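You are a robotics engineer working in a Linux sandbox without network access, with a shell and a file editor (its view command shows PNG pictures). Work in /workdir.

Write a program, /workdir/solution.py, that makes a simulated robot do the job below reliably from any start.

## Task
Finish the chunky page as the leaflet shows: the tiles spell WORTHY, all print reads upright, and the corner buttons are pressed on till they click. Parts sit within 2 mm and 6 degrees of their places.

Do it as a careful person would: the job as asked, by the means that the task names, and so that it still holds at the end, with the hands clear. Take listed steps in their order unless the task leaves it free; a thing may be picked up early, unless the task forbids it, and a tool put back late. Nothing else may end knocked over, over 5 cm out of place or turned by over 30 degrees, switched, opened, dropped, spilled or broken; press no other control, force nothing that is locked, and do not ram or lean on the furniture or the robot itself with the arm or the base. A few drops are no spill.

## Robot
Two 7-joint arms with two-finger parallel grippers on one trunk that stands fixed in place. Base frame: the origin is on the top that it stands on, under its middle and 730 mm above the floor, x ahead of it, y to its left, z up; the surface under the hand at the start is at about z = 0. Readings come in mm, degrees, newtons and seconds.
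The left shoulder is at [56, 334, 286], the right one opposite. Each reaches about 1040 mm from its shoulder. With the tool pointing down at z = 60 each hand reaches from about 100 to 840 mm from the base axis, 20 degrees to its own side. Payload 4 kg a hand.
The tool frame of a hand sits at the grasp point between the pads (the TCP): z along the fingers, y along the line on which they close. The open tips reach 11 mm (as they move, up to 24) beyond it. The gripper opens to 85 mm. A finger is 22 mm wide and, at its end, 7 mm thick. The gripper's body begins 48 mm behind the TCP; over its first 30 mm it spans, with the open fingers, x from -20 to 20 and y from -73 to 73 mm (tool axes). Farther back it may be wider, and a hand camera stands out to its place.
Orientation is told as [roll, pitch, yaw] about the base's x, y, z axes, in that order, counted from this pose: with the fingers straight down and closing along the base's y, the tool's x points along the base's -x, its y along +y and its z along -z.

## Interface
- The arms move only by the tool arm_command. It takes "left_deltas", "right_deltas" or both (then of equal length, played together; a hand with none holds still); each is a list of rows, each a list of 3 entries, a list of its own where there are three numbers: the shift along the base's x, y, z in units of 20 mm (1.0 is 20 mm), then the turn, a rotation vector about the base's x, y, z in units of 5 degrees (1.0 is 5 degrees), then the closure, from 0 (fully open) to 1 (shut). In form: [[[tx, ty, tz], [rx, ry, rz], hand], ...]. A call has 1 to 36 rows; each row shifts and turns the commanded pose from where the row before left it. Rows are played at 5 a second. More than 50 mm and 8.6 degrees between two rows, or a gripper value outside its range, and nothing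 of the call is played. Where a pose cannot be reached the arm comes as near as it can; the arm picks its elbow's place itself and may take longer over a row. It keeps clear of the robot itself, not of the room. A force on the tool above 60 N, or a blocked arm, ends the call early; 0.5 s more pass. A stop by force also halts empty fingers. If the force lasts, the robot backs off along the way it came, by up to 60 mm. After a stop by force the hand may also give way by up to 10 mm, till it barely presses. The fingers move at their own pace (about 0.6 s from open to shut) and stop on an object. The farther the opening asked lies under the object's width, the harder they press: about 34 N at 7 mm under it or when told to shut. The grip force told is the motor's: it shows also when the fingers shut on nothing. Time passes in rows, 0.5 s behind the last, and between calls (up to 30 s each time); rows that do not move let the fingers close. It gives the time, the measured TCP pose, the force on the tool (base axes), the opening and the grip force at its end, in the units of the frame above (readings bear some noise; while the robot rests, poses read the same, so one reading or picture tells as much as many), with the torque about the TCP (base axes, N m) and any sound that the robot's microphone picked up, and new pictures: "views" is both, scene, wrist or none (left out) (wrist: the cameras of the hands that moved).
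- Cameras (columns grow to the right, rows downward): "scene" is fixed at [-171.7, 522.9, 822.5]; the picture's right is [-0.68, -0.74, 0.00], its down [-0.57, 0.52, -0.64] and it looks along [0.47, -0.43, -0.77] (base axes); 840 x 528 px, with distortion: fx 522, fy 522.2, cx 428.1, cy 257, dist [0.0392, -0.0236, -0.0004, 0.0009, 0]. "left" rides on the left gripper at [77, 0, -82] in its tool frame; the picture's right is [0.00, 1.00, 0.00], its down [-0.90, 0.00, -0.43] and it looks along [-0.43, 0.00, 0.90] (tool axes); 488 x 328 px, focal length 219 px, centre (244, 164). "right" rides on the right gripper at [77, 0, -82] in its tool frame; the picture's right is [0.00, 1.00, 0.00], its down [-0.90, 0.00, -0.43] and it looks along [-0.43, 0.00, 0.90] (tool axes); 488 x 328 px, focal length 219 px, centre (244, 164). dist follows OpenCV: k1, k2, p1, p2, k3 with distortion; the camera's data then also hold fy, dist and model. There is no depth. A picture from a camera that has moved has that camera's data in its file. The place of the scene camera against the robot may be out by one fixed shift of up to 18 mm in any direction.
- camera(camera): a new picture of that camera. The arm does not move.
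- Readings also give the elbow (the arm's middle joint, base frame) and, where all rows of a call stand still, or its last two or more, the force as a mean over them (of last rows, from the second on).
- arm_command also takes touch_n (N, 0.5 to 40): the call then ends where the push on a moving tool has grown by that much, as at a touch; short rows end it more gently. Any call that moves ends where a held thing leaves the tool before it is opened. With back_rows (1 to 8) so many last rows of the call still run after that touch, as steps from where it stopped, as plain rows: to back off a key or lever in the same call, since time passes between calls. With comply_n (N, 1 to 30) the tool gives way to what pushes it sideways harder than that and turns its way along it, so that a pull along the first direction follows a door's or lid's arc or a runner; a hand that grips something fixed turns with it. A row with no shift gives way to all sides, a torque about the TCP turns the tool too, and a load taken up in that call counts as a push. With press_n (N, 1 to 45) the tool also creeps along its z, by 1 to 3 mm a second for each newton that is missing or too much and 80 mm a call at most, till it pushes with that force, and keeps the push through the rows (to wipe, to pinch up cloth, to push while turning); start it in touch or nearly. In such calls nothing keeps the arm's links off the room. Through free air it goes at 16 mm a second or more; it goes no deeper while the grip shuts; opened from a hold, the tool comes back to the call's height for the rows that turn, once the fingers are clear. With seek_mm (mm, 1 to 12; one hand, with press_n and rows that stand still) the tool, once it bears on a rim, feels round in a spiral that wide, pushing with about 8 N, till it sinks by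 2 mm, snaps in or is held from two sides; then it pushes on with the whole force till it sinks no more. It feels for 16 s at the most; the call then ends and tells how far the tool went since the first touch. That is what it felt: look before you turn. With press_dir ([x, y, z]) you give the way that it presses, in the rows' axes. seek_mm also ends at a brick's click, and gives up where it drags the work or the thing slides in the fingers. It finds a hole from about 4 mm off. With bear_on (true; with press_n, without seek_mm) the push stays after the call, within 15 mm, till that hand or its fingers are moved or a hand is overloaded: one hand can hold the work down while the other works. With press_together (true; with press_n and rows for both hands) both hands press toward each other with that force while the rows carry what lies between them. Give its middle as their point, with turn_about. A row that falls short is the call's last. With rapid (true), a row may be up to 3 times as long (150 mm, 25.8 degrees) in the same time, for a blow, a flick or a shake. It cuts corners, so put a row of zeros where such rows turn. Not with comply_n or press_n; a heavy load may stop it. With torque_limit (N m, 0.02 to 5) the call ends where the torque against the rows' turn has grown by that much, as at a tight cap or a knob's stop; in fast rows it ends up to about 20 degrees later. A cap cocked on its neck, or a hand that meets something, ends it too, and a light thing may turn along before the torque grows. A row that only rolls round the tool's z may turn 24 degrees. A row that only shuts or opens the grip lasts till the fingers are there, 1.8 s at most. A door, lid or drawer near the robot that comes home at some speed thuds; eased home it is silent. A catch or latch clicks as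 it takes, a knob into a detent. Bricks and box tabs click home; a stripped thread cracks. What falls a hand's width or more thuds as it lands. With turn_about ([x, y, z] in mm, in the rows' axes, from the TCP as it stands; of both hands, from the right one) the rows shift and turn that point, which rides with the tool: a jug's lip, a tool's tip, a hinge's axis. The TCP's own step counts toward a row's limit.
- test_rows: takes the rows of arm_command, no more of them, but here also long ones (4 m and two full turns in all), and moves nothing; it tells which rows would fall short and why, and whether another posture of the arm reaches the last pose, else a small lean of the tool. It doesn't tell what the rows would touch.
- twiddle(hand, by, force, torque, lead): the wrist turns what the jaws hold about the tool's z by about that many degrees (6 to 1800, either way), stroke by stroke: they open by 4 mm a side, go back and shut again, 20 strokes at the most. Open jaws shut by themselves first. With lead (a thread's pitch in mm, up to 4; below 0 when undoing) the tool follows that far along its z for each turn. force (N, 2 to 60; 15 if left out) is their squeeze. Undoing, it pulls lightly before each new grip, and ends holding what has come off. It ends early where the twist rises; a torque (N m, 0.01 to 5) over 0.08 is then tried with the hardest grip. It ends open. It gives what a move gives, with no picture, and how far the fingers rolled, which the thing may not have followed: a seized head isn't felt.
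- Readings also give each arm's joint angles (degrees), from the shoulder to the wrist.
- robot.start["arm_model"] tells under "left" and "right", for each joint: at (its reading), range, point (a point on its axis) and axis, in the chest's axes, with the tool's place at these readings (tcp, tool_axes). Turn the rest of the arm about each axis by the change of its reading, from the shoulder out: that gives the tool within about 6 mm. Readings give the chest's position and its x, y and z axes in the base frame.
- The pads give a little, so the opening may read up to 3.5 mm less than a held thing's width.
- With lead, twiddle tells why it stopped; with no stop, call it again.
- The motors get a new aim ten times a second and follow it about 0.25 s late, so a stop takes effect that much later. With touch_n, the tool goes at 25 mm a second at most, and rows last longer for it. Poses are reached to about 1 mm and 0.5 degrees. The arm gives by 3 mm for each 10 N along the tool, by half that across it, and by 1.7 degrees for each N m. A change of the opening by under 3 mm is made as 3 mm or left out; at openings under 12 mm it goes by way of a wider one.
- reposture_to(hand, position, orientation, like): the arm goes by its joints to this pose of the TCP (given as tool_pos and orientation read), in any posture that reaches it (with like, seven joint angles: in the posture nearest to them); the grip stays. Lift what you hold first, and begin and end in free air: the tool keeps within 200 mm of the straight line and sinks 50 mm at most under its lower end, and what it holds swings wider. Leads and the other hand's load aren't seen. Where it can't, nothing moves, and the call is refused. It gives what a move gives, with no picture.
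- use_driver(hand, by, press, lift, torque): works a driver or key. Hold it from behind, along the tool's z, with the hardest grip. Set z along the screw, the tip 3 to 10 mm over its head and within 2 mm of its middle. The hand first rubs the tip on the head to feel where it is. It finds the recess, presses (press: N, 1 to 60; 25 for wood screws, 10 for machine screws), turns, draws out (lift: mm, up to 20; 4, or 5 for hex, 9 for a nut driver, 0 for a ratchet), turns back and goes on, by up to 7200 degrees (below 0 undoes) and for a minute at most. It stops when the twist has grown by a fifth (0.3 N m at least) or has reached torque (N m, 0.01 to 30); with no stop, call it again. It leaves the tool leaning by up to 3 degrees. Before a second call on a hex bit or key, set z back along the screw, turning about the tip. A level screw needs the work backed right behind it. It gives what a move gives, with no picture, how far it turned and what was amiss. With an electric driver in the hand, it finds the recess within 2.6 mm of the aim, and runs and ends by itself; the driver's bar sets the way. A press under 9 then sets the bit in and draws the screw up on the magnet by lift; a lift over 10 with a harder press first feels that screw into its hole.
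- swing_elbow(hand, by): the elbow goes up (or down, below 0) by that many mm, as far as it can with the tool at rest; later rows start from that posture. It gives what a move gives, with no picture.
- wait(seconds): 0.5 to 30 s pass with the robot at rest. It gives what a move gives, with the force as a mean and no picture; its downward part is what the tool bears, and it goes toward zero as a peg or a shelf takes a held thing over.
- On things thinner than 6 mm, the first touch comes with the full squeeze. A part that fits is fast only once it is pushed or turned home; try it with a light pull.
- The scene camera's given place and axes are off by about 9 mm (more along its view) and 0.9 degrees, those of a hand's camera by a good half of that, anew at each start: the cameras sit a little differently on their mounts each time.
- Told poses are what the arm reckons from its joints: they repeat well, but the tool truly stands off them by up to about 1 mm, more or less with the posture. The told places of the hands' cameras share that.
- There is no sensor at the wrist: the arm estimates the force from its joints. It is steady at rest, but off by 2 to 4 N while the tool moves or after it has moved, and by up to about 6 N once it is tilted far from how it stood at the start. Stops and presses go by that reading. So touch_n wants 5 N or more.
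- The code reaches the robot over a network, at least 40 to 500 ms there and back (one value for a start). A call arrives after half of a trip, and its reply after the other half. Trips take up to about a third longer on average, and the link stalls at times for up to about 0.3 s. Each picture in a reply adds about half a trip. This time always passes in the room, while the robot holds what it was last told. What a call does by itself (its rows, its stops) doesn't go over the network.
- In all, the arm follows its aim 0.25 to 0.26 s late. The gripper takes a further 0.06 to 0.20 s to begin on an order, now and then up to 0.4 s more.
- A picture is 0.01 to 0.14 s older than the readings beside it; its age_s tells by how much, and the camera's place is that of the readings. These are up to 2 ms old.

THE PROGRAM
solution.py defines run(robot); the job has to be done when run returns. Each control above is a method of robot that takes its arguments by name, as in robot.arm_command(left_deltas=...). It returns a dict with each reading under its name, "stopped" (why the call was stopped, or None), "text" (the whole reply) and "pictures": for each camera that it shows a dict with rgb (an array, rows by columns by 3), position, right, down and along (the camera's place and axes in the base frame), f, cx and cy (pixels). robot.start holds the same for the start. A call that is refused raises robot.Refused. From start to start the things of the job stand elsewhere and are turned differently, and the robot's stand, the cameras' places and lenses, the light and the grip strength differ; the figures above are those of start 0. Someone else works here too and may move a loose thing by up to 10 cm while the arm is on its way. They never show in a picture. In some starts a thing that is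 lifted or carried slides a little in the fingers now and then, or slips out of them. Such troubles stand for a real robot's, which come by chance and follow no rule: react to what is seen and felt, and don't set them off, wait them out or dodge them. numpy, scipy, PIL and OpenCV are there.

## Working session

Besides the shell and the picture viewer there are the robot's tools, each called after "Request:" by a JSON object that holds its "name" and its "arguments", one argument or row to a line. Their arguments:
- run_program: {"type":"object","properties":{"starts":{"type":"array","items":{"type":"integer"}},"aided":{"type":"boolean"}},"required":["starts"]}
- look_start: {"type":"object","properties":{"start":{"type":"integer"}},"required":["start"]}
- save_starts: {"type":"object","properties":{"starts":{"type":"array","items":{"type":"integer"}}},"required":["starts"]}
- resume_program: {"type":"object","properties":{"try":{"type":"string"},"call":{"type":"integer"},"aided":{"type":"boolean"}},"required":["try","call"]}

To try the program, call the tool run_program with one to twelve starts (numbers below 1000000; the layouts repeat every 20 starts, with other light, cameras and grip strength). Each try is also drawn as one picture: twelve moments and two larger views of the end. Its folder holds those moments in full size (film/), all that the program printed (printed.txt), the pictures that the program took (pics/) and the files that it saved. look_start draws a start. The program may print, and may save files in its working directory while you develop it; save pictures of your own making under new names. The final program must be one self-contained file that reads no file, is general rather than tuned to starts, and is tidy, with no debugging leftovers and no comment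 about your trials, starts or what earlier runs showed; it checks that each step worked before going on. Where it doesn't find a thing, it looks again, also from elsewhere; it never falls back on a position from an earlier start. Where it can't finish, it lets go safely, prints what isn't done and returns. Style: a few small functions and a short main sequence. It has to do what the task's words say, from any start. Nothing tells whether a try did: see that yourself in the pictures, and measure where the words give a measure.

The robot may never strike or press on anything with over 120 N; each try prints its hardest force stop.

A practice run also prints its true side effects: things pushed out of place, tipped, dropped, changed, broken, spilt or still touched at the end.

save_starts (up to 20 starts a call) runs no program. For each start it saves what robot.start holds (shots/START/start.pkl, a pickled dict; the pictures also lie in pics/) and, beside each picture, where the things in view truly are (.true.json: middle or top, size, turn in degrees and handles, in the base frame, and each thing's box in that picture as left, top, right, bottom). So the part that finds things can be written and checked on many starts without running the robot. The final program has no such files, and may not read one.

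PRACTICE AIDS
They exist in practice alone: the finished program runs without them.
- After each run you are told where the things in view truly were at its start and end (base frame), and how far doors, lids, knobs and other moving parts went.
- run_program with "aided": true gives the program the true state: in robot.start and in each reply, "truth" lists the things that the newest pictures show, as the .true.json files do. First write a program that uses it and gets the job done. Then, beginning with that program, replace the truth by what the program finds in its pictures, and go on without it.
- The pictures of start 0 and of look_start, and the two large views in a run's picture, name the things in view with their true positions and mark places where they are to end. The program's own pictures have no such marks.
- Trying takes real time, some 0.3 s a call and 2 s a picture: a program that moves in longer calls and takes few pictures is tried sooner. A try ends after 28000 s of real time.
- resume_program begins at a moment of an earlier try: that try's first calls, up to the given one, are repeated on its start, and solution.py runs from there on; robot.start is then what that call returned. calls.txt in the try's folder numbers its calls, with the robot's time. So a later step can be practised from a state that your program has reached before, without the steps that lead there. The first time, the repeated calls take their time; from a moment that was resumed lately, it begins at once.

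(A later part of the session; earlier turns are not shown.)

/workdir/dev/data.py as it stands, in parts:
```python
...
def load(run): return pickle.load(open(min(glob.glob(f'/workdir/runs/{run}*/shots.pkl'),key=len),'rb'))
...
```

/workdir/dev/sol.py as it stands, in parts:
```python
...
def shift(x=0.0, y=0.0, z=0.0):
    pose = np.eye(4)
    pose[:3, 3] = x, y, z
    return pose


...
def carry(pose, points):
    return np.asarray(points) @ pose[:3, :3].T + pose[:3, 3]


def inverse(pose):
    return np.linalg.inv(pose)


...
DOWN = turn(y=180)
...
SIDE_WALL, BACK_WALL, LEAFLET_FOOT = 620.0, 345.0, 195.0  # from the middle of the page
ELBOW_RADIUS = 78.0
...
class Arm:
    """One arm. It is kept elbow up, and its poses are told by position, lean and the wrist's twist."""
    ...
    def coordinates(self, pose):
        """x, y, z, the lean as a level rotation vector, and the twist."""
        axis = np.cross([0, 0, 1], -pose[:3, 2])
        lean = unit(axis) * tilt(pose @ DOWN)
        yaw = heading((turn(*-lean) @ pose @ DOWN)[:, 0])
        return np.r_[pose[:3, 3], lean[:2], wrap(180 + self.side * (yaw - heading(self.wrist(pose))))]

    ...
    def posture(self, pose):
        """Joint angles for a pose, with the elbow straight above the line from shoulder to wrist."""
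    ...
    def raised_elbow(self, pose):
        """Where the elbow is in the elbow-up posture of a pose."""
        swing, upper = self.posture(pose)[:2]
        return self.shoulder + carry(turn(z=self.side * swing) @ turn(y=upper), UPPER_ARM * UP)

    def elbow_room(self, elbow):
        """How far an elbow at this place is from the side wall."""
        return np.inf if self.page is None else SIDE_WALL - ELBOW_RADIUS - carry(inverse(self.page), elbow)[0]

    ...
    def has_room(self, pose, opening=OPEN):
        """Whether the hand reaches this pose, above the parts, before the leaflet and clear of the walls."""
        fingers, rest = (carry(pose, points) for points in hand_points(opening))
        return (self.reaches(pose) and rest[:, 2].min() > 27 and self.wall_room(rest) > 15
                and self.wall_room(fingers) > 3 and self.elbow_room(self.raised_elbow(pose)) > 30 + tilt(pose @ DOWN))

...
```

```bash
cd /workdir && cat dev/rec.py dev/topple2.py dev/data.py dev/mk.sh dev/sum.py; ls runs | tail -30; cat dev/t28.py
```

```text
# ---- dev recorder
import pickle, time, traceback, sys
SHOTS=[]; LOGF=open('log.txt','w'); CLOCK=[0]; T0=time.time()
def fmt(x):
    if isinstance(x,np.ndarray): return '['+' '.join('%.2f'%v if abs(v)<20 else '%.0f'%v for v in x.ravel())+']'
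    return '%.2f'%x if isinstance(x,float) else str(x)
def log(*a): print('%4d'%CLOCK[0],*map(fmt,a),file=LOGF,flush=True)
def ps(P): return np.r_[P[:3,3].round(),round(heading(P[:,0])),round(tilt(P))].astype(int).tolist()
class Spy:
    def __init__(s,r): s._r=r; s.start=r.start; s.Refused=r.Refused; s.truth=r.start.get('truth'); s.n=0
    def __getattr__(s,k):
        fn=getattr(s._r,k)
        def call(**kw):
            s.n+=1
            try: rep=fn(**kw)
            except s.Refused as e: log('   ! refused',k,str(e)[:200]); raise
            CLOCK[0]=rep.get('clock',CLOCK[0])
            if rep.get('truth'): s.truth=rep['truth']
            ex=[l[:150] for l in rep['text'].split('\n') if not l.startswith(('left_','right_','chest','clock','left joints','right joints','taken','stops so','every row','hardest','stopped'))]
            st=rep.get('stopped') or ''
            if k!='test_rows' and (ex or st and not('changed by as much' in st)): log('   !',k,'call',s.n,st[:130].replace('; the commanded pose is now the measured one',''),[e for e in ex if 'stopped in' not in e])
            if rep.get('pictures'): s.pic=rep['pictures']
            if 'right_elbow' in rep and (kw.get('right_deltas') or kw.get('hand')=='right') and k!='test_rows': TRACE.append((rep['clock'],k,len(kw.get('right_deltas',[])),rep['right_tool_pos'],rep['right_orientation'],rep['right_joint angles'],rep['right_elbow']))
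            if k=='swing_elbow': log('   swing',rep['right_elbow'])
            if 'right_elbow' in rep and J and J[0].arm.page is not None:
                room=SIDE_WALL-ELBOW_RADIUS-carry(inverse(J[0].arm.page),np.array(rep['right_elbow']))[0]
                if room<MINROOM[0]-3:
                    MINROOM[0]=room
                    if room<40: log('   ELBOW ROOM',room,k)
            return rep
        return call
TAG=['']; J=[]; MINROOM=[999]; TRACE=[]
def wrap_(owner,name,after):
    g=globals(); fn=getattr(owner,name) if owner else g[name]
    def w(*a,**k):
        old=TAG[0]
        if name!='look': TAG[0]=name
        try: r=fn(*a,**k)
        finally: TAG[0]=old
        after(r,*a,**k); return r
    setattr(owner,name,w) if owner else g.__setitem__(name,w)
def _look(v,self):
    p=dict(self.robot.pic[self.name]); p['rgb']=cv2.imencode('.png',p['rgb'])[1]; v.id=len(SHOTS)
    SHOTS.append(dict(tag=TAG[0],hand=self.name,pic=p,tool=self.pose,w=self.opening,truth=self.robot.truth,mount=self.mount,page=self.page,balance=self.balance,t=self.reply['clock']))
wrap_(Arm,'look',_look)
_bi=Blocked.__init__
def _binit(s,*a): _bi(s,*a); log('  BLOCKED',str(a[0])[:150],'in',[f.name for f in traceback.extract_stack()[-6:-1] if f.name!='w'][-3:],'shot',len(SHOTS)-1)
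Blocked.__init__=_binit
NAME={f:('back of ' if f is not v else '')+k for k,v in SHAPES.items() for f in v.forms}; NAME[BUTTON]='button'
wrap_(None,'study_table',lambda r,arm: log('calib',arm.name,len(r),ps(arm.page),difference(np.eye(4),arm.mount)))
wrap_(None,'survey',lambda r,arm,*a: log('survey',arm.name,len(r),a))
wrap_(Job,'inspect',lambda r,s,sh,pt: log(' inspect',NAME[sh],pt[:2].round(),s.arm.name,'shot',len(SHOTS)-1,None if r is None else (ps(r[0].pose),'' if r[0].shape is sh else 'OVERTURNED',[round(float(r[0].shape.score([v],r[0].pose[None])[0]),2) for v in r[0].views],[NAME[k] for k,p in r[1] if length((p-r[0].pose)[:2,3])<70])))
wrap_(Job,'choose',lambda r,s,*a: log(' plan','page' if r[1] else 'board',r[0].arm.name,'cost',r[0].cost,'w',r[0].width,r[0].opening,'lean',round(tilt(r[0].tool@DOWN)),'' if r[1] else (ps(r[0].target),round(tilt(r[0].target@inverse(a[1].pose)@r[0].tool@DOWN)))))
_co=close_on
def close_on(arm,sh,w):
    try: _co(arm,sh,w)
    finally: log(' grip',arm.asked,arm.opening,arm.squeeze)
_mg=Arm.may_go
def may_go(arm,*a,**k):
    r=_mg(arm,*a,**k)
    if not r and TAG[0]=='choose': log('   no go',arm.name,a[-1][:3,3].round(),a[-1][:3,2])
    return r
Arm.may_go=may_go
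def _sih(r,arm,sh,held):
    SHOTS[-1].update(page_seen=r[0],held=r[1],expected=held,shape=NAME[sh]); c=lambda h:h@shift(*sh.anchor)
    log('  hand shot',len(SHOTS)-1,difference(c(held),c(r[1])),'page',difference(arm.page,r[0])[[0,1,2,5]])
wrap_(None,'see_in_hand',_sih)
def _feel(r,arm,goal,**k):
    log('  feel','free' if r else 'touch',difference(goal,arm.pose)[[0,1,2,5]],'F',arm.force)
wrap_(Arm,'feel',_feel)
_press=Arm.press
def press(arm,force,**k):
    p=arm.pose; _press(arm,force,**k); log('  press',force,k,difference(p,arm.pose)[:3],'F',arm.force)
Arm.press=press
def _sip(r,v,sh,place):
    if not r or TAG[0]!='check':
        page=track_page(v,v.arm.page,v.arm.reference)
        if page is None: return log(' in place: no page, shot',v.id)
        g=page@place; pose=search_near(sh,v,g,g,[1.5,1.5,.01,.01,.01,3]); log(' in place',r,NAME[sh],'shot',v.id,difference(g,pose)[[0,1,5]],float(sh.score([v],pose[None])[0]))
wrap_(None,'shows_in_place',_sip)
wrap_(None,'press_on',lambda r,*a: log(' tapped',r))
TIME_LIMIT=2600
wrap_(Job,'check',lambda r,s: log('== check',[x.name for x in s.missing()]))
wrap_(Job,'finish',lambda r,s,st: log('==',st.name,st in s.done,'real',int(time.time()-T0),'cpu',int(time.process_time())))
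import os,socket,resource
_run=run
_re=Arm.raise_elbow
def raise_elbow(arm,pose):
    a=arm.elbow_room(arm.elbow)
    try: _re(arm,pose)
    finally: log('   raise elbow',a,arm.elbow_room(arm.elbow),difference(arm.pose,pose))
Arm.raise_elbow=raise_elbow
_nr=next_rests; _pp=plans_for_page
def run(robot):
    spy=Spy(robot); init=Job.__init__
    def _init(s,r): init(s,r); J.append(s)
    Job.__init__=_init
    try: _run(spy)
    except Exception: log(traceback.format_exc()); print('EXC')
    log('calls',spy.n,'minroom',MINROOM[0],'rss',resource.getrusage(0).ru_maxrss//1000)
    pickle.dump(dict(shots=SHOTS,trace=TRACE,arms={a.name:dict(mount=a.mount,page=a.page,reference=a.reference,balance=a.balance) for a in J[0].arms}),open('shots.pkl','wb'))

# ---- experiment: overturn parts, then let the job recover them
def truth_of(spy,name):
    return [t for t in spy.truth if t['name'].startswith(name)]
def _run(robot):
    global next_rests,plans_for_page
    job=Job(robot); job.prepare()
    for k,name in((7,'large'),(8,'small'),(9,'gold'),(6,'verse')):
        step=STEPS[k]; plans_for_page=lambda *a:[]
        try:
            found,others=job.find(step.shape,None)
            next_rests=lambda f:[turn(x=90),turn(x=-90),turn(y=90),turn(y=-90)]
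            plan,_=job.choose(step,found,others); job.use(plan.arm); arm=plan.arm
            held=pick(plan,found)
            for view in job.views: view.ignore(carry(found.pose, found.shape.anchor), found.shape.radius + 4)
            goal=above(plan.target@inverse(held),40); arm.travel(goal)
            end=max((goal@shift(z=24)@turn(y=a)@shift(z=-24) for a in(33,-33)),key=lambda p:tilt(p@DOWN))
            end=above(end,20-carry(end,hand_points(OPEN)[1])[:,2].min()); log('drop from',carry(end@held,step.shape.hull)[:,2].min(),tilt(end@held))
            arm.play([goal@shift(z=24)@turn(y=0)@shift(z=-24)]+[shift(*difference(goal,end)[:3]*q)@placed(turn(*difference(goal,end)[3:]*q)@goal,goal[:3,3]) for q in np.linspace(.1,1,10)])
            arm.grip(OPEN); arm.move(above(arm.pose,50))
            point=plan.target[:3,3]; views=[look_at(arm,at_height(point[:2],15))]
            t=min(truth_of(robot,name),key=lambda t:length(t['centre']-point)); log('TOPPLED',t)
        except Exception as e:
            log('fail',name,repr(e)); job.recover(); point=None
        next_rests,plans_for_page=_nr,_pp
        leads=Job.leads
        Job.leads=lambda s,shape,last: leads(s,shape,point if last is None else last)
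        job.finish(step); Job.leads=leads
    job.withdraw()
import sys,pickle,glob,os
sys.path.insert(0,'/workdir/dev')
from sol import *
from types import SimpleNamespace
np.set_printoptions(precision=2,suppress=True,linewidth=160)
KEY={'pink':'W','orange l':'O','yellow l':'R','green l':'T','teal':'H','blue l':'Y','verse':'plaque','large':'large','small':'small','gold':'gold','corner':'button'}
def key(n):
    for k,v in KEY.items():
        if n.startswith(k): return v
def mkview(s,mount=None,balance=None):
    p=dict(s['pic']); p['rgb']=cv2.imdecode(p['rgb'],1)
    return View(p,SimpleNamespace(mount=s['mount'] if mount is None else mount,pose=s['tool'],opening=s['w'],balance=s.get('balance',1.0) if balance is None else balance,name=s['hand']))
def load(run): return pickle.load(open(min(glob.glob(f'/workdir/runs/{run}*/shots.pkl'),key=len),'rb'))
RUNS=['009_start0']+['010_start%d'%k for k in (2,3,4,5,7,8,10,11,12,13,14,17)]
def mosaic(ims,cols,name,size=None):
    h=max(i.shape[0] for i in ims); w=max(i.shape[1] for i in ims)
    rows=(len(ims)+cols-1)//cols; M=np.zeros((rows*h,cols*w,3),np.uint8)
    for k,i in enumerate(ims):
        if i.dtype!=np.uint8: i=(np.clip(i,0,1)*255).astype(np.uint8)
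        if i.ndim==2: i=np.dstack([i]*3)
        M[k//cols*h:k//cols*h+i.shape[0],k%cols*w:k%cols*w+i.shape[1]]=i
    cv2.imwrite(name,M[...,::-1])
CAL=pickle.load(open('/workdir/dev/cal.pkl','rb')) if os.path.exists('/workdir/dev/cal.pkl') else None
def looks(runs=None):
    for r in runs or RUNS:
        for s in load(r)['shots']:
            if not s['tag'].startswith('look'): continue
            w=s['tag'].split(); c=np.array([float(w[-2]),float(w[-1])]); name=' '.join(w[1:-2])
            ts=[t for t in s['truth'] if t['name']==name and length(np.array(t['centre'][:2])-c)<5]
            if ts: yield r,s,key(name),ts[0]
def crop(v,c,half=32,z=3):
    p=v.project(np.array(c,float)); M=np.float32([[z,0,z*(half-p[0])],[0,z,z*(half-p[1])]])
    return cv2.warpAffine(v.rgb,M,(2*half*z,2*half*z),flags=cv2.INTER_CUBIC),M
REF=pickle.load(open('/workdir/dev/ref.pkl','rb'))
def view_of(r,s): return mkview(s,CAL[r,s['hand']]['mount'],BOARD_RGB/REF[r,s['hand']][3:])
SH={k:SHAPES['tile '+k] for k in 'WORTHY'}; SH.update(plaque=PLAQUE,button=BUTTON,**{k:SHAPES[k+' butterfly'] for k in('large','small','gold')})
SH.update(SHAPES)
def overlay(v,shape,pose,half=36,z=3,txt=''):
    im,M=crop(v,carry(pose,shape.anchor),half,z); im=(np.clip(im,0,1)*255).astype(np.uint8)
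    shown,b=shape.edges_seen(unit(carry(inverse(pose),v.camera[:3,3])-shape.anchor))
    for p in v.project(carry(pose,shape.edges[0][shown])):
        q=M@np.r_[p,1]; cv2.circle(im,tuple(np.int32(q*16)),12,(255,0,0),-1,cv2.LINE_AA,4)
    a,b=[M@np.r_[v.project(carry(pose,np.array(p,float))),1] for p in((0,shape.radius*.6,shape.height),(0,shape.radius*.9,shape.height))]
    cv2.line(im,tuple(np.int32(a)),tuple(np.int32(b)),(255,0,255),2)
    cv2.putText(im,txt,(2,11),0,0.4,(255,255,0),1); return im
def groups(runs=None):
    G={}
    for r,s,k,t in looks(runs): G.setdefault((r,s['tag']),[]).append((r,s,k,t))
    return G.values()
#!/bin/bash
cd /workdir; cat src/[a-z]_*.py > dev/sol.py; cat dev/sol.py dev/rec.py $1 > solution.py; cd /tmp; python -c "import sys; sys.path.insert(0,'/workdir'); import solution"
# summary of a batch: python sum.py 012 [-v]
import sys,glob,re
for d in sorted(glob.glob(f'/workdir/runs/{sys.argv[1]}*'),key=lambda d:int(d.split('start')[1])):
    L=open(d+'/log.txt').read().split('\n')
    n=lambda p:sum(p in l for l in L)
    print('#####',d.split('/')[-1],open(d+'/printed.txt').read().strip()[-150:],'| t',L[-2][:5],'seeks',n('seek_mm'),'hand',n('hand shot'),'staged',n('plan board'),'inspNone',sum('inspect' in l and l.endswith('None') for l in L),[l[5:] for l in L if 'real' in l][-1:],[l[5:] for l in L if 'rss' in l])
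    for l in L:
        if any(k in l for k in('BLOCKED','False','Traceback','Error','no page','tapped','thud','crack','left the','ELBOW','OVERT')) or 'check [' in l and '[]' not in l: print(l[:190])
017_start23
017_start28
017_start31
017_start32
018_start24
018_start25
018_start33
018_start34
018_start40
018_start47
019_start29
019_start35
019_start36
019_start38
019_start39
019_start46
020_start30
020_start37
020_start41
020_start58
020_start67
020_start69
021_start1
021_start19
021_start26
021_start49
022_start1
022_start26
022_start34
022_start35
from plan import *
import json,time
rng=np.random.default_rng(int(sys.argv[1])); t0=time.time()
def board(page,p):
    l=carry(inverse(page),p)[...,:2]; return np.max(np.abs(l-[0,20])-[400,160],axis=-1)
_g=sol.ground
def g(found,page,points): return np.maximum(_g(found,page,points),np.where(board(page,points)<2,8,0))
sol.ground=g
N=0;res={'page':0,'board':0,'none':0}
while time.time()-t0<250:
    k=rng.integers(20); st=pickle.load(open(f'/workdir/shots/{k}/start.pkl','rb'))
    T={}
    for f in glob.glob(f'/workdir/shots/{k}/pics/*.true.json'):
        j=json.load(open(f)); j=j if isinstance(j,list) else j.get('things',j)
        for t in j: T[t['name'],tuple(t.get('centre',t.get('top',[0,0,0])))]=t
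    page=shift(285 if k in(5,7,12,15,16) else 335,[30,80,-70,30,30,-20,180,-20,-70,130,80,-70,80,30,130,180,-20,30,30,30][k],14)@turn(z=-90)
    arms=[Arm(SimpleNamespace(start=st),n) for n in('right','left')]
    for a in arms: a.page=page
    parts=[(key(n),np.array(c)) for (n,c) in T if key(n) and n not in('blue project board',) and 'tin' not in n and 'reel' not in n]
    for kk,c in [parts[i] for i in rng.permutation(len(parts))[:4]]:
        sh=SH[kk]; step=next(s for s in STEPS if s.shape is sh)
        a=rng.uniform(0,6.28); p=c+rng.uniform(0,100)*np.array([np.cos(a),np.sin(a),0])
        if not in_work_area(page,p) or on_page(page,p,sh.radius+12) or abs(board(page,p))<sh.radius or min(length((p-x.shoulder)[:2]) for x in arms)<50+sh.radius: continue
        pose=shift(p[0],p[1],8 if board(page,p)<0 else 0)@turn(z=rng.uniform(0,360)); f=Found(sh,pose,[])
        spots=[carry(page,[np.sign(carry(inverse(page),p)[0])*150,y,-6]) for y in(-20,5,30)]
        if any(pl.cost<60 for pl in plans_for_page(arms,f,[],step.place)): res['page']+=1
        elif any(True for pl in plans_for_board(arms,f,[],step.place,spots)): res['board']+=1
        else: res['none']+=1; print('NONE',k,kk,p.round(),'page',page[:2,3],'local',carry(inverse(page),p)[:2].round(),round(heading(pose[:,0])))
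print(res)
```

```bash
cd /workdir && cat src/b_view.py src/c_page.py
```

```text
# ---------------------------------------------------------------- pictures

def sample(image, pixels):
    """Values of an image at pixel positions of any array shape."""
    flat = pixels.reshape(-1, 2).astype(np.float32)
    rows = np.resize(flat, (len(flat) // 1024 + 1, 1024, 2))
    values = cv2.remap(image, rows, None, cv2.INTER_LINEAR, borderMode=cv2.BORDER_REPLICATE)
    return values.reshape((-1,) + image.shape[2:])[:len(flat)].reshape(pixels.shape[:-1] + image.shape[2:])


class View:
    """A picture, the camera's pose, and which of its pixels the fingers leave free."""

    def __init__(self, picture, arm=None):
        self.told = np.eye(4)
        self.told[:3] = np.stack([picture[key] for key in ("right", "down", "along", "position")], axis=1)
        self.arm = arm
        self.camera, self.tool = (self.told, None) if arm is None else (self.told @ arm.mount, arm.pose)
        self.focal = picture["f"]
        self.middle = np.array([picture["cx"], picture["cy"]]) - 0.5
        self.rgb = picture["rgb"].astype(np.float32) / 255
        self.light = cv2.GaussianBlur(self.rgb ** 2.2, (0, 0), 0.6)
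        self.free = np.pad(np.ones(np.array(self.rgb.shape[:2]) - 4, np.float32), 2)
        for side in (-1, 1) if arm else ():
            tip = tip_reach(arm.opening)
            corners = [(x * half, side * (arm.opening / 2 + y), z) for x in (-1, 1) for half, y, z in
                       ((12, -1, tip + 1), (12, 10, tip + 1), (13, -1, tip - 40), (20, 24, tip - 25), (22, 50, -40))]
            outline = cv2.convexHull(self.project(carry(self.tool, corners)).astype(np.int32))
            cv2.fillConvexPoly(self.free, outline, 0)
            cv2.polylines(self.free, [outline], True, 0, 7)

    def maps(self, paint):
        """For each pixel: the share of this paint, its print, the edge strength, and whether it is free."""
        paints, edge = colour_maps(self)
        return cv2.merge([*paints[paint], edge, self.free])

    def ignore(self, point, radius):
        """Leave out what was seen about this point."""
        depth = (point - self.camera[:3, 3]) @ self.camera[:3, 2]
        if depth > 50:
            cv2.circle(self.free, self.project(point).astype(int).tolist(), int(radius * self.focal / depth), 0, -1)

    def project(self, points, camera=None):
        camera = self.camera if camera is None else camera
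        local = (points - camera[:3, 3]) @ camera[:3, :3]
        return self.focal * local[..., :2] / np.maximum(local[..., 2:], 1) + self.middle

    def unproject(self, pixels, z):
        """Where the rays through these pixels meet the level z."""
        rays = at_height((pixels - self.middle) / self.focal, 1) @ self.camera[:3, :3].T
        return self.camera[:3, 3] + rays * (z - self.camera[2, 3]) / np.minimum(rays[..., 2:], -1e-3)

    def sees(self, points):
        return sample(self.free, self.project(points)) > 0.99

    def across(self, points, tangents, outward):
        """Pixels of edge points, and the outward directions across the edges there."""
        pixels = self.project(points)
        normals = unit(self.project(points + 0.1 * tangents) - pixels)[..., ::-1] * [1, -1]
        sign = np.sign(np.sum((self.project(points + 0.1 * outward) - pixels) * normals, axis=-1))
        return pixels, normals * np.where(sign < 0, -1, 1)[..., None]

    def snap(self, pixels, normals, reach, inside, bounded):
        """Offsets to the likeliest edges along the normals, and those edges' contrast.

        Where bounded is set, the edge is one at which the map inside falls off."""
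        steps = np.arange(-reach - 1, reach + 1.01, 0.5)
        lines = pixels[:, None] + steps[:, None] * normals[:, None]
        sideways = normals[:, None, ::-1] * [1, -1]
        profile = sum(sample(self.light, lines + k * sideways) for k in (-1, 0, 1)) / 3
        slope = length(profile[:, 2:] - profile[:, :-2])
        contrast = slope / np.sqrt(length(profile[:, 1:-1]) + 0.02)
        within = sample(inside, lines[:, 1:-1] - 1.5 * normals[:, None])
        beyond = sample(inside, lines[:, 1:-1] + 1.5 * normals[:, None])
        fitting = np.where(bounded[:, None], np.clip(within - beyond, 0, 1), np.minimum(within, beyond))
        merit = np.sqrt(contrast) * (0.12 + fitting) * np.exp(-0.5 * (steps[1:-1] / reach) ** 2)
        peak = (slope[:, 1:-1] >= slope[:, :-2]) & (slope[:, 1:-1] > slope[:, 2:])
        best, row = np.argmax(merit[:, 1:-1] * peak, axis=1) + 1, np.arange(len(pixels))
        before, top, after = (slope[row, best + k] for k in (-1, 0, 1))
        fraction = np.clip(0.5 * (before - after) / np.minimum(before - 2 * top + after, -1e-6), -1, 1)
        return steps[best + 1] + 0.5 * fraction, contrast[row, best] * peak[row, best - 1]


# ---------------------------------------------------------------- the page

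# Pockets, in the page's axes (x to the reader's right, y up): x, y, turn, upper width, lower width, height.
POCKETS = [(22.7 * (k - 2.5), 59.9, 0, 20.1, 20.1, 23.1) for k in range(6)] + [
    (24.0, -12.0, -4, 55.1, 55.1, 73.1), (-38.0, 12.0, 20, 23.1, 12.9, 19.6),
    (-35.9, -46.1, -20, 17.5, 9.5, 14.8), (12.1, -76.9, 10, 20.1, 11.1, 16.7)]
STUDS = [(-58.0, 89.0), (58.0, 89.0), (-58.0, -89.0), (58.0, -89.0)]
PRINT_GRID = at_height(grid(np.arange(-76, 76.1, 0.5), np.arange(-107, 107.1, 0.5)), 0)


def trapezoid(x, y, angle, upper, lower, height):
    corners = np.array([(-lower, -height), (lower, -height), (upper, height), (-upper, height)]) / 2
    return carry(shift(x, y) @ turn(z=angle), at_height(corners, 0))[:, :2]


def along_outline(polygon, spacing, margin):
    """Points on an anticlockwise polygon's sides, with the sides' directions and outward normals."""
    points, tangents = [], []
    for start, end in zip(polygon, np.roll(polygon, -1, axis=0)):
        size = length(end - start)
        count = int(max(size - 2 * margin, 0) / spacing) + 1
        inset = margin / size if count > 1 else 0.5
        points.append(start + np.outer(np.linspace(inset, 1 - inset, count), end - start))
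        tangents.append(np.tile(unit(end - start), (count, 1)))
    points, tangents = at_height(np.vstack(points), 0), at_height(np.vstack(tangents), 0)
    return points, tangents, np.cross(tangents, [0, 0, 1])


POCKET_EDGES = [np.vstack(item) for item in zip(*(along_outline(trapezoid(*p), 2.5, 2) for p in POCKETS))]
POCKET_EDGES = [item[np.abs(POCKET_EDGES[0][:, 0]) < 66] for item in POCKET_EDGES]


def search_pattern(view, image, level, layers, half):
    """How well, and in which pose, flat layers of (outline, shade) show in one of a view's images."""
    xs, ys = np.arange(-60, 660, 2.0), np.arange(-660, 760, 2.0)
    points = at_height(grid(xs, ys), level)
    flat = np.where(view.sees(points), sample(np.float32(image), view.project(points)), np.float32(0.3))
    best = (0.0, np.eye(4))
    for yaw in range(-180, 180, 4):
        pattern = np.full((2 * half + 1,) * 2, 0.3, np.float32)
        for outline, shade in layers:
            corners = carry(turn(z=yaw), at_height(outline, 0))[:, :2] / 2 + half
            cv2.fillConvexPoly(pattern, np.int32(corners * 16), shade, shift=4)
        _, match, _, (column, row) = cv2.minMaxLoc(cv2.matchTemplate(flat, pattern, cv2.TM_CCOEFF_NORMED))
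        if match > best[0]:
            best = (match, shift(xs[column + half], ys[row + half], level) @ turn(z=yaw))
    return best


def search_page(view):
    layers = [(trapezoid(0, 0, 0, 148, 148, 210), 1.0)] + [(trapezoid(*pocket), 0.25) for pocket in POCKETS]
    return search_pattern(view, view.rgb[..., 0], PAGE_TOP, layers, 65)


def pocket_edges(view, page, reach):
    """Pocket edges that a view shows: their points on the page, their pixels and their normals."""
    points, tangents, outward = POCKET_EDGES
    world = carry(page, points)
    pixels, normals = view.across(world, tangents @ page[:3, :3].T, outward @ page[:3, :3].T)
    red = view.rgb[..., 0]
    dark = np.clip(2.2 - 2.5 * red / np.percentile(sample(red, pixels), 90), 0, 1).astype(np.float32)
    offsets, contrast = view.snap(pixels, normals, reach, dark, np.ones(len(points), bool))
    good = (contrast > 0.08) & view.sees(world)
    return points[good], (pixels + offsets[:, None] * normals)[good], normals[good]


def edge_misfit(view, pose, edges, camera=None):
    points, pixels, normals = edges
    return np.sum((view.project(carry(pose, points), camera) - pixels) * normals, axis=1)


def fit_pockets(view, page):
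    """The page's pose in one view, from a rough one, and the pocket edges that it rests on."""
    for reach in (8, 6, 4, 3, 2, 2):
        edges = pocket_edges(view, page, reach)
        change = solve(lambda x: edge_misfit(view, nudged(page, x), edges),
                       lambda x: x / [4, 4, 4, 0.5, 0.5, 2], 6, reach / 5)
        page = nudged(page, change)
    return page, edges


def fit_mount(views, pages):
    """Camera mount and page pose that explain the pockets in all views, and the share of edges that agree.

    pages are the page's rough poses in the views. The arm may stand a little off its told pose in each."""
    pages, found = zip(*map(fit_pockets, views, pages))
    poses = [pages[0]] + [np.eye(4)] * (len(views) + 1)
    spreads = np.repeat([8, 0.6] + [0.5, 0.15] * len(views), 3)
    changed = lambda x: list(map(nudged, poses, x.reshape(-1, 6)))

    def misfit(x):
        page, mount, *errors = changed(x)
        return np.concatenate([edge_misfit(view, page, edges, view.told @ mount @ error)
                               for view, edges, error in zip(views, found, errors)])

    def prior(x):
        page, *others = changed(x)
        offsets = np.concatenate([difference(np.eye(4), pose) for pose in others])
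        return np.r_[(page[2, 3] - PAGE_TOP) / 0.1, page[:2, 2] / 0.0005, offsets / spreads]

    for scale in (4, 2, 1, 0.4, 0.4):
        poses = changed(solve(misfit, prior, 6 * len(poses), scale))
    agreeing = np.sum(np.abs(misfit(np.zeros(6 * len(poses)))) < 1)
    return poses[1], poses[0], agreeing / (len(views) * len(POCKET_EDGES[0]))


def levelled(page):
    return shift(*page[:2, 3], PAGE_TOP) @ turn(z=heading(page[:, 0]))


def page_print(view, page):
    """The page as a view shows it, laid flat at two pixels to the mm, and where it is visible."""
    world = carry(page, PRINT_GRID)
    return sample(np.sqrt(view.light[..., 1] + view.light[..., 2]), view.project(world)), view.sees(world)


def match_print(view, page, reference, reach):
    """Patches of the page's print: where they belong, where the view shows them, and the way that this is sure."""
    pattern, known = reference
    slopes = np.stack(np.gradient(cv2.GaussianBlur(pattern, (0, 0), 1))[::-1], axis=-1)
    flat, seen = page_print(view, page)
    flat = np.pad(flat, reach, mode="edge")
    for row, column in itertools.product(range(0, 404, 13), range(0, 280, 13)):
        box = np.s_[row:row + 26, column:column + 26]
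        point = PRINT_GRID[box].mean(axis=(0, 1))
        if not (seen[box].all() and known[box].all()) or length(point[:2] - STUDS).min() < 14:
            continue
        around = flat[row:row + 26 + 2 * reach, column:column + 26 + 2 * reach]
        match = cv2.matchTemplate(around, pattern[box], cv2.TM_CCOEFF_NORMED)
        _, top, _, (x, y) = cv2.minMaxLoc(match)
        if top < 0.75 or not (0 < x < 2 * reach and 0 < y < 2 * reach):
            continue
        low, high = match[[y, y - 1], [x - 1, x]], match[[y, y + 1], [x + 1, x]]
        offset = np.array([x, y]) - reach + 0.5 * (low - high) / np.minimum(low + high - 2 * top, -1e-6)
        strengths, ways = np.linalg.eigh(np.einsum("ijk,ijl->kl", slopes[box], slopes[box]))
        for way in ways.T[strengths > 0.2 * strengths[1]]:
            yield point, point + at_height(offset / 2, 0), at_height(way, 0)


def track_page(view, page, reference):
    """The page's exact pose in a view, by patches of its print; None if too few are seen."""
    for reach in (10, 4, 3):
        found = list(match_print(view, page, reference, reach))
        if len(found) < 20:
            return None
        points, shown, ways = (np.array(item) for item in zip(*found))
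        pixels, normals = view.across(carry(page, shown), np.cross(ways, [0, 0, 1]) @ page[:3, :3].T,
                                      ways @ page[:3, :3].T)
        misfit = lambda x: edge_misfit(view, nudged(page, x), (points, pixels, normals))
        change = solve(misfit, lambda x: x / [4, 4, 1.5, 0.3, 0.3, 1], 6, reach / 10, rounds=6)
        agreeing = np.sum(np.abs(misfit(change)) < 0.7)
        page = nudged(page, change)
    return page if agreeing >= max(18, 0.4 * len(found)) else None
```

```bash
cd /workdir && cat > dev/t40.py <<'E'
from data import *
for run,t0,t1 in (('022_start26',330,385),('022_start34',255,305)):
    d=load(run); page=d['arms']['right']['page']; print(run,page[:3,3])
    for t,k,n,pos,rpy,j,e in d['trace']:
        if t0<t<t1:
            room=SIDE_WALL-ELBOW_RADIUS-carry(inverse(page),np.array(e))[0]
            print('%4d'%t,k[:9],n,np.round(pos).astype(int),np.round(rpy).astype(int),np.round(j).astype(int),np.round(e).astype(int),round(room))
E
OMP_NUM_THREADS=1 python dev/t40.py; awk '$1>320 && $1<400' runs/022_start26/log.txt | cut -c1-220; awk '$1>245 && $1<320' runs/022_start34/log.txt | cut -c1-220;  awk '$1>925 && $1<975' runs/022_start35/log.txt | cut -c1-260
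```

```text
022_start26 [335.67 180.8   14.  ]
 332 reposture 0 [ 477 -168   78] [ -1 -24  43] [ 14  30   0 127 -84  10 -70] [ 264 -284  651] 77
 333 arm_comma 1 [ 477 -168   78] [ -1 -24  43] [ 14  30   0 128 -84  10 -69] [ 264 -284  651] 77
 334 arm_comma 2 [ 483 -169   66] [  0 -30  40] [  16   33    7  132 -124   22  -30] [ 284 -271  637] 90
 335 arm_comma 1 [ 483 -169   66] [  0 -30  40] [  16   33    7  132 -124   22  -30] [ 284 -270  637] 91
 336 arm_comma 1 [ 488 -164   50] [  0 -30  40] [  20   36   10  132 -129   24  -27] [ 297 -251  624] 110
 338 arm_comma 6 [ 496 -157   37] [  0 -30  40] [  20   39   10  130 -130   26  -26] [ 312 -243  612] 118
 340 arm_comma 2 [ 495 -157   38] [  0 -30  40] [  20   39   10  130 -129   26  -26] [ 311 -244  612] 117
 341 arm_comma 2 [ 495 -157   38] [  0 -30  40] [  20   39   10  130 -130   26  -26] [ 311 -244  612] 117
 342 arm_comma 4 [ 482 -168   66] [  0 -30  40] [  17   33    8  132 -124   22  -30] [ 284 -268  637] 93
 343 arm_comma 1 [ 483 -168   78] [  0 -30  40] [  15   31    5  132 -120   19  -34] [ 272 -280  646] 81
 346 reposture 0 [ 477 -168   79] [ -1 -24  43] [ 14  30   0 128 -86  11 -67] [ 264 -284  651] 78
 346 arm_comma 1 [ 477 -168   79] [ -1 -24  43] [ 14  30   0 128 -87  11 -66] [ 263 -284  651] 78
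 348 arm_comma 4 [ 452 -169   80] [ 0  0 52] [  46   37   35  110  -30   43 -123] [ 241 -150  621] 212
 360 reposture 0 [ 453 -168   80] [  0   0 -68] [ 21  33  -2 109   2  38  88] [ 279 -253  637] 109
 362 arm_comma 9 [371   2  79] [  9  25 -59] [  8  40 -32 116 -14  19 101] [ 324 -302  612] 59
 366 reposture 0 [372   2  78] [ 10  32 -62] [ 24  37  -3 119 -67  33 150] [ 291 -234  624] 127
 367 arm_comma 1 [371   2  78] [ 10  32 -62] [ 23  37  -3 120 -68  33 151] [ 293 -236  623] 125
 368 arm_comma 5 [371   2  76] [  1  60 -79] [  3  53 -11 122 -85  52 173] [ 396 -319  539] 42
 370 arm_comma 2 [372   2  76] [  0  63 -80] [  1  56 -11 121 -85  54 175] [ 406 -328  525] 33
 371 reposture 0 [369   2  75] [  0  65 -80] [ -5  58 -19 121 -82  49 176] [ 416 -366  507] -5
 374 arm_comma 10 [372   2  80] [  0   0 -44] [ 60  37  20 104 -18  43 105] [ 190 -112  621] 250
 375 arm_comma 3 [365  30  70] [  0   0 -41] [ 63  40  21 100 -19  43 106] [187 -92 609] 270
 378 arm_comma 15 [365  30  41] [  0   0 -41] [ 62  42  19 101 -20  39 106] [199 -81 595] 281
 380 arm_comma 2 [365  30  41] [  0   0 -41] [ 62  42  19 101 -20  39 106] [199 -81 595] 281
 381 arm_comma 2 [365  30  57] [  0   0 -41] [ 62  41  19 101 -19  41 105] [194 -88 603] 274
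 381 arm_comma 1 [365  30  76] [  0   0 -41] [ 63  39  20 100 -17  44 104] [187 -97 613] 265
022_start34 [334.49 130.09  14.  ]
 264 reposture 0 [390  23  80] [  0   0 -75] [46 39 -1 97  1 44 58] [ 246 -143  614] 269
 266 arm_comma 7 [376  38  66] [  0 -30 -56] [70 50  9 85 21 63 48] [176 -28 555] 384
 267 arm_comma 1 [376  38  66] [  0 -30 -56] [70 50  9 85 21 63 48] [176 -28 555] 384
 269 arm_comma 1 [380  32  53] [  0 -30 -56] [70 52  9 85 22 61 47] [181 -23 547] 389
 271 arm_comma 6 [385  25  39] [  0 -30 -56] [70 52 10 87 22 58 47] [181 -18 542] 394
 273 arm_comma 2 [385  25  39] [  0 -30 -56] [70 52 10 87 22 57 47] [181 -20 543] 392
 274 arm_comma 4 [375  39  67] [  0 -30 -56] [71 50  9 85 21 62 47] [172 -27 556] 385
 276 arm_comma 6 [376  39  79] [  0   0 -72] [48 39 -2 96  2 45 56] [ 242 -137  612] 275
 280 reposture 0 [375  39  80] [  0   0 -26] [ 48  39  -3  96   3  45 102] [ 242 -138  613] 274
 282 arm_comma 9 [275 -49  78] [ 12  25 -44] [  2  36 -37 132 -25  14 126] [ 303 -330  630] 82
 283 arm_comma 1 [276 -48  76] [ 12  31 -48] [ -7  41 -44 133 -27  11 128] [ 332 -370  605] 42
 287 reposture 0 [275 -49  76] [ 11  36 -52] [ 10  36 -14 134 -74  31 175] [ 305 -294  626] 118
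 288 arm_comma 1 [275 -49  76] [ 11  37 -52] [  9  37 -14 135 -75  31 176] [ 308 -297  624] 115
 291 arm_comma 5 [275 -34  75] [  3  57 -66] [-14  57 -32 131 -70  31 175] [ 397 -422  520] -10
 292 arm_comma 1 [275 -34  75] [  3  57 -66] [-15  57 -34 131 -70  29 174] [ 398 -428  516] -16
 295 arm_comma 10 [275 -34  80] [  0   0 -23] [ 61  28  10 120  -9  32 112] [ 161 -158  656] 254
 297 reposture 0 [275 -34  80] [  0   0 -23] [ 53  28  -2 120   1  32 102] [ 185 -174  656] 238
 298 arm_comma 3 [265 -20  70] [  0   0 -21] [ 55  30  -2 119   2  31 101] [ 186 -160  650] 252
 301 arm_comma 15 [265 -20  51] [  0   0 -21] [ 55  33  -2 120   3  27 100] [ 196 -148  640] 264
 302 arm_comma 2 [265 -20  51] [  0   0 -21] [ 55  33  -2 120   3  27 100] [ 196 -148  640] 264
 304 arm_comma 2 [265 -20  67] [  0   0 -21] [ 54  31  -3 119   3  30 100] [ 189 -159  648] 253
 332    raise elbow 60.57 77.57 [0.02 -0.16 0.19 0.15 -0.12 -0.23]
 338   feel free [0.47 1.57 -0.24 0.11] F [-1.70 -1.00 -0.60]
 341  grip 23.25 28.10 16.20
 346    raise elbow 81.46 77.77 [-0.50 -0.20 -0.17 -0.07 0.02 -0.18]
 366    raise elbow 59.62 127.35 [-0.36 -0.23 -0.10 0.23 0.10 0.05]
 368 drop from 67.46 123.00
 371    ! reposture_to call 200 stopped (right hand): the arm was blocked (upper arm on something outside) ['the right upper arm leant on something, up to 26 N']
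 371    ELBOW ROOM -4.57 reposture_to
 371   BLOCKED stopped (right hand): the arm was blocked (upper arm on something outside); the commanded pose is now the measured one in ['raise_elbow', 'raise_elbow', 'reposture'] shot 26
 371    raise elbow 33.44 -4.57 [2.45 -1.16 2.53 1.73 0.23 -0.32]
 371 fail small Blocked('stopped (right hand): the arm was blocked (upper arm on something outside); the commanded pose is now the measured one')
 374    ! arm_command call 201  ['the right upper arm leant on something, up to 12 N']
 378   feel touch [0.00 0.20 13.40 0.00] F [-0.50 -4.10 1.80]
 248  inspect large butterfly [415 -20] right shot 18 ([390, 17, 8, -56, 0], 'OVERTURNED', [2.27], ['button'])
 248  plan board right cost 26.49 w 18.50 30.50 lean 30 ([265, -20, 35, -33, 90], 60)
 271   feel free [0.15 0.20 0.13 0.11] F [-0.50 0.00 0.00]
 273  grip 16.30 18.10 6.50
 287    raise elbow 42.15 117.87 [0.34 -0.04 -0.26 0.18 0.33 -0.21]
 291    ! arm_command call 126 stopped in row 5 (right hand): the arm was blocked (upper arm on something outside) ['the right upper arm leant on something, up to 52 N']
 291    ELBOW ROOM -10.00 arm_command
 291   BLOCKED stopped in row 5 (right hand): the arm was blocked (upper arm on something outside); the commanded pose is now the measured one in ['set_down', 'travel', 'move'] shot 19
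 292    ELBOW ROOM -16.00 arm_command
 301   feel touch [0.10 -0.30 23 -0.00] F [-1.10 0.30 -0.80]
 308  inspect large butterfly [265 -20] right shot 20 ([258, -18, 8, -20, 0], 'OVERTURNED', [2.44], [])
 308  plan board right cost 26.50 w 18.50 30.50 lean 30 ([265, -45, 35, 147, 90], 60)
 941   feel free [0.78 0.24 -0.04 -0.31] F [-0.60 -0.30 0.00]
 943  grip 65.00 72.00 19.10
 951 drop from 60.26 123.00
 954    ! arm_command call 497 stopped in row 11 (left hand): the arm was blocked (upper arm on something outside) ['the left upper arm leant on something, up to 71 N']
 955    ! arm_command call 498  ['the left upper arm leant on something, up to 12 N']
 956    ! arm_command call 499  ['the left upper arm leant on something, up to 7 N']
 964 TOPPLED {'name': 'verse plaque', 'centre': [323.0, -38.0, 15.0], 'size': [54.0, 72.0, 13.0], 'yaw': 84.0, 'tilt': 180, 'foot_top_z': [8.0, 21.0]}
```

```bash
cd /workdir && cat dev/plan.py; cat > dev/t41.py <<'E'
from data import *
st=pickle.load(open('/workdir/shots/6/start.pkl','rb'))
print(st['arm_model']['right']['range'],st['arm_model']['left']['range'])
for run,t0,t1 in (('022_start26',360,372),('022_start34',280,292)):
    d=load(run); page=d['arms']['right']['page']; print(run,page[:3,3])
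    arm=Arm(SimpleNamespace(start=st),'right'); arm.page=page
    for t,k,n,pos,rpy,j,e in d['trace']:
        if t0<t<t1:
            P=shift(*pos); P[:3,:3]=Rotation.from_euler('xyz',rpy,degrees=True).as_matrix(); P=P@DOWN
            print('%4d'%t,k[:9],n,np.round(j).astype(int),arm.posture(P).round(),arm.coordinates(P)[3:].round(),round(arm.elbow_room(arm.raised_elbow(P))),arm.has_room(P,30))
E
OMP_NUM_THREADS=1 python dev/t41.py; ls dev
```

```text
from data import *
import sol
def world(run,ids):
    D=load(run); st=pickle.load(open('/workdir/shots/%d/start.pkl'%(int(run.split('start')[1])%20),'rb'))
    R=SimpleNamespace(start=st); arms={n:Arm(R,n) for n in('right','left')}
    for n,a in arms.items():
        for k,v in D['arms'][n].items(): setattr(a,k,v)
    vs=[mkview(D['shots'][i]) for i in ids]; name=D['shots'][ids[-1]]['hand']; a=arms[name]; a.pose=vs[-1].tool
    for v in vs: v.arm=a
    J=Job.__new__(Job); J.arms=[a]+[b for b in arms.values() if b is not a]; J.surveys=[mkview(s) for s in D['shots'][:14]]; J.close_views=vs; J.done=[]
    return J,vs,D
def why(arm,pose,opening):
    j=arm.posture(pose); rest=carry(pose,hand_points(opening)[1])
    return dict(w=round(length(arm.wrist(pose))),j1=round(j[1]),j5=round(j[5]),tw=round(arm.coordinates(pose)[5]),z=round(rest[:,2].min()),el=round(arm.elbow_room(pose)),ok=bool(arm.has_room(pose,opening)))
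if __name__=='__main__':
  for run,ids,shape,pt,st in(('017_start20',[14,15,16],SH['W'],[241,443,11],0),('017_start31',[87,88],BUTTON,[181,-337,5],13)):
    J,vs,D=world(run,ids); page=J.arm.page
    pose,sc=search_pose(shape,vs,vs[0].project(np.array(pt,float)),page); pose=fit_resting(shape,vs,pose); f=Found(shape,pose,vs)
    print(run,pose.round(2),sc,J.arm.shoulder,np.array(J.spots(pose)).round())
    hs=sorted(holds(f,page,[],False,np.eye(4)),key=lambda h:h[0])
    for c,tool,w,o in hs[:400]:
        y=why(J.arm,tool,o)
        if shape is not BUTTON or y['ok']: print(round(c,1),'lean',round(tilt(tool@DOWN)),tool[:3,2].round(2),round(w,1),y)
    print(len(hs),[(round(p.cost),p.arm.name) for p in sorted(plans_for_board(J.arms,f,[],STEPS[st].place,J.spots(pose)),key=lambda p:p.cost)[:10]])
[[-175.0, 175.0], [-126.0, 126.0], [-175.0, 175.0], [2.0, 145.0], [-175.0, 175.0], [-117.0, 117.0], [-175.0, 175.0]] [[-175.0, 175.0], [-126.0, 126.0], [-175.0, 175.0], [2.0, 145.0], [-175.0, 175.0], [-117.0, 117.0], [-175.0, 175.0]]
022_start26 [335.67 180.8   14.  ]
 360 reposture 0 [ 21  33  -2 109   2  38  88] [ 22.  33.   0. 109.   0.  38.  89.] [ 0. -0. 89.] 120 True
 362 arm_comma 9 [  8  40 -32 116 -14  19 101] [ 30.  35.   0. 117. -56.  31. 138.] [26.  5. 89.] 152 True
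 366 reposture 0 [ 24  37  -3 119 -67  33 150] [ 26.  36.   0. 120. -69.  34. 151.] [33.  6. 89.] 141 True
 367 arm_comma 1 [ 23  37  -3 120 -68  33 151] [ 26.  37.   0. 120. -70.  34. 152.] [33.  6. 89.] 140 True
 368 arm_comma 5 [  3  53 -11 122 -85  52 173] [ 11.  52.   0. 122. -87.  60. 174.] [59. 10. 90.] 94 True
 370 arm_comma 2 [  1  56 -11 121 -85  54 175] [ 10.  54.   0. 122. -88.  63. 176.] [62. 11. 90.] 88 False
 371 reposture 0 [ -5  58 -19 121 -82  49 176] [  9.  56.   0. 121. -88.  65. 177.] [64. 11. 91.] 86 False
022_start34 [334.49 130.09  14.  ]
 280 reposture 0 [ 48  39  -3  96   3  45 102] [ 50.  39.   0.  97.   0.  45. 104.] [ -0.  -0. 104.] 284 True
 282 arm_comma 9 [  2  36 -37 132 -25  14 126] [ 29.  29.   0. 133. -66.  30. 166.] [ 26.   9. 104.] 183 True
 283 arm_comma 1 [ -7  41 -44 133 -27  11 128] [ 25.  32.   0. 134. -73.  34. 174.] [ 31.  11. 104.] 175 True
 287 reposture 0 [ 10  36 -14 134 -74  31 175] [ 20.  35.   0. 135. -78.  39. 179.] [ 35.  13. 104.] 166 True
 288 arm_comma 1 [  9  37 -14 135 -75  31 176] [ 20.  35.   0. 135. -78.  39. 179.] [ 36.  13. 104.] 164 True
 291 arm_comma 5 [-14  57 -32 131 -70  31 175] [  10.   50.    0.  132.  -81.   57. -176.] [ 54.  20. 103.] 136 True
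a.png
b.png
c.png
cal.pkl
cal1.pkl
collect.py
data.py
ed.py
fit0.pkl
fit1.pkl
hand.py
lib0.py
lib1.py
m0.png
m1.png
mk.sh
pg.py
plan.py
rec.py
ref.pkl
slides.py
sol.py
sum.py
sv0.pkl
sv1.pkl
t1.py
t10.py
t11.py
t12.py
t13.py
t14.py
t15.py
t16.py
t17.py
t2.py
t20.py
t21.py
t22.py
t23.py
t24.py
t25.py
t26.py
t27.py
t28.py
t29.py
t3.py
t30.py
t31.py
t32.py
t4.py
t40.py
t41.py
t5.py
t6.py
t7.py
t8.py
t9.py
topple.py
topple2.py
topple_full.py
truth.py
```

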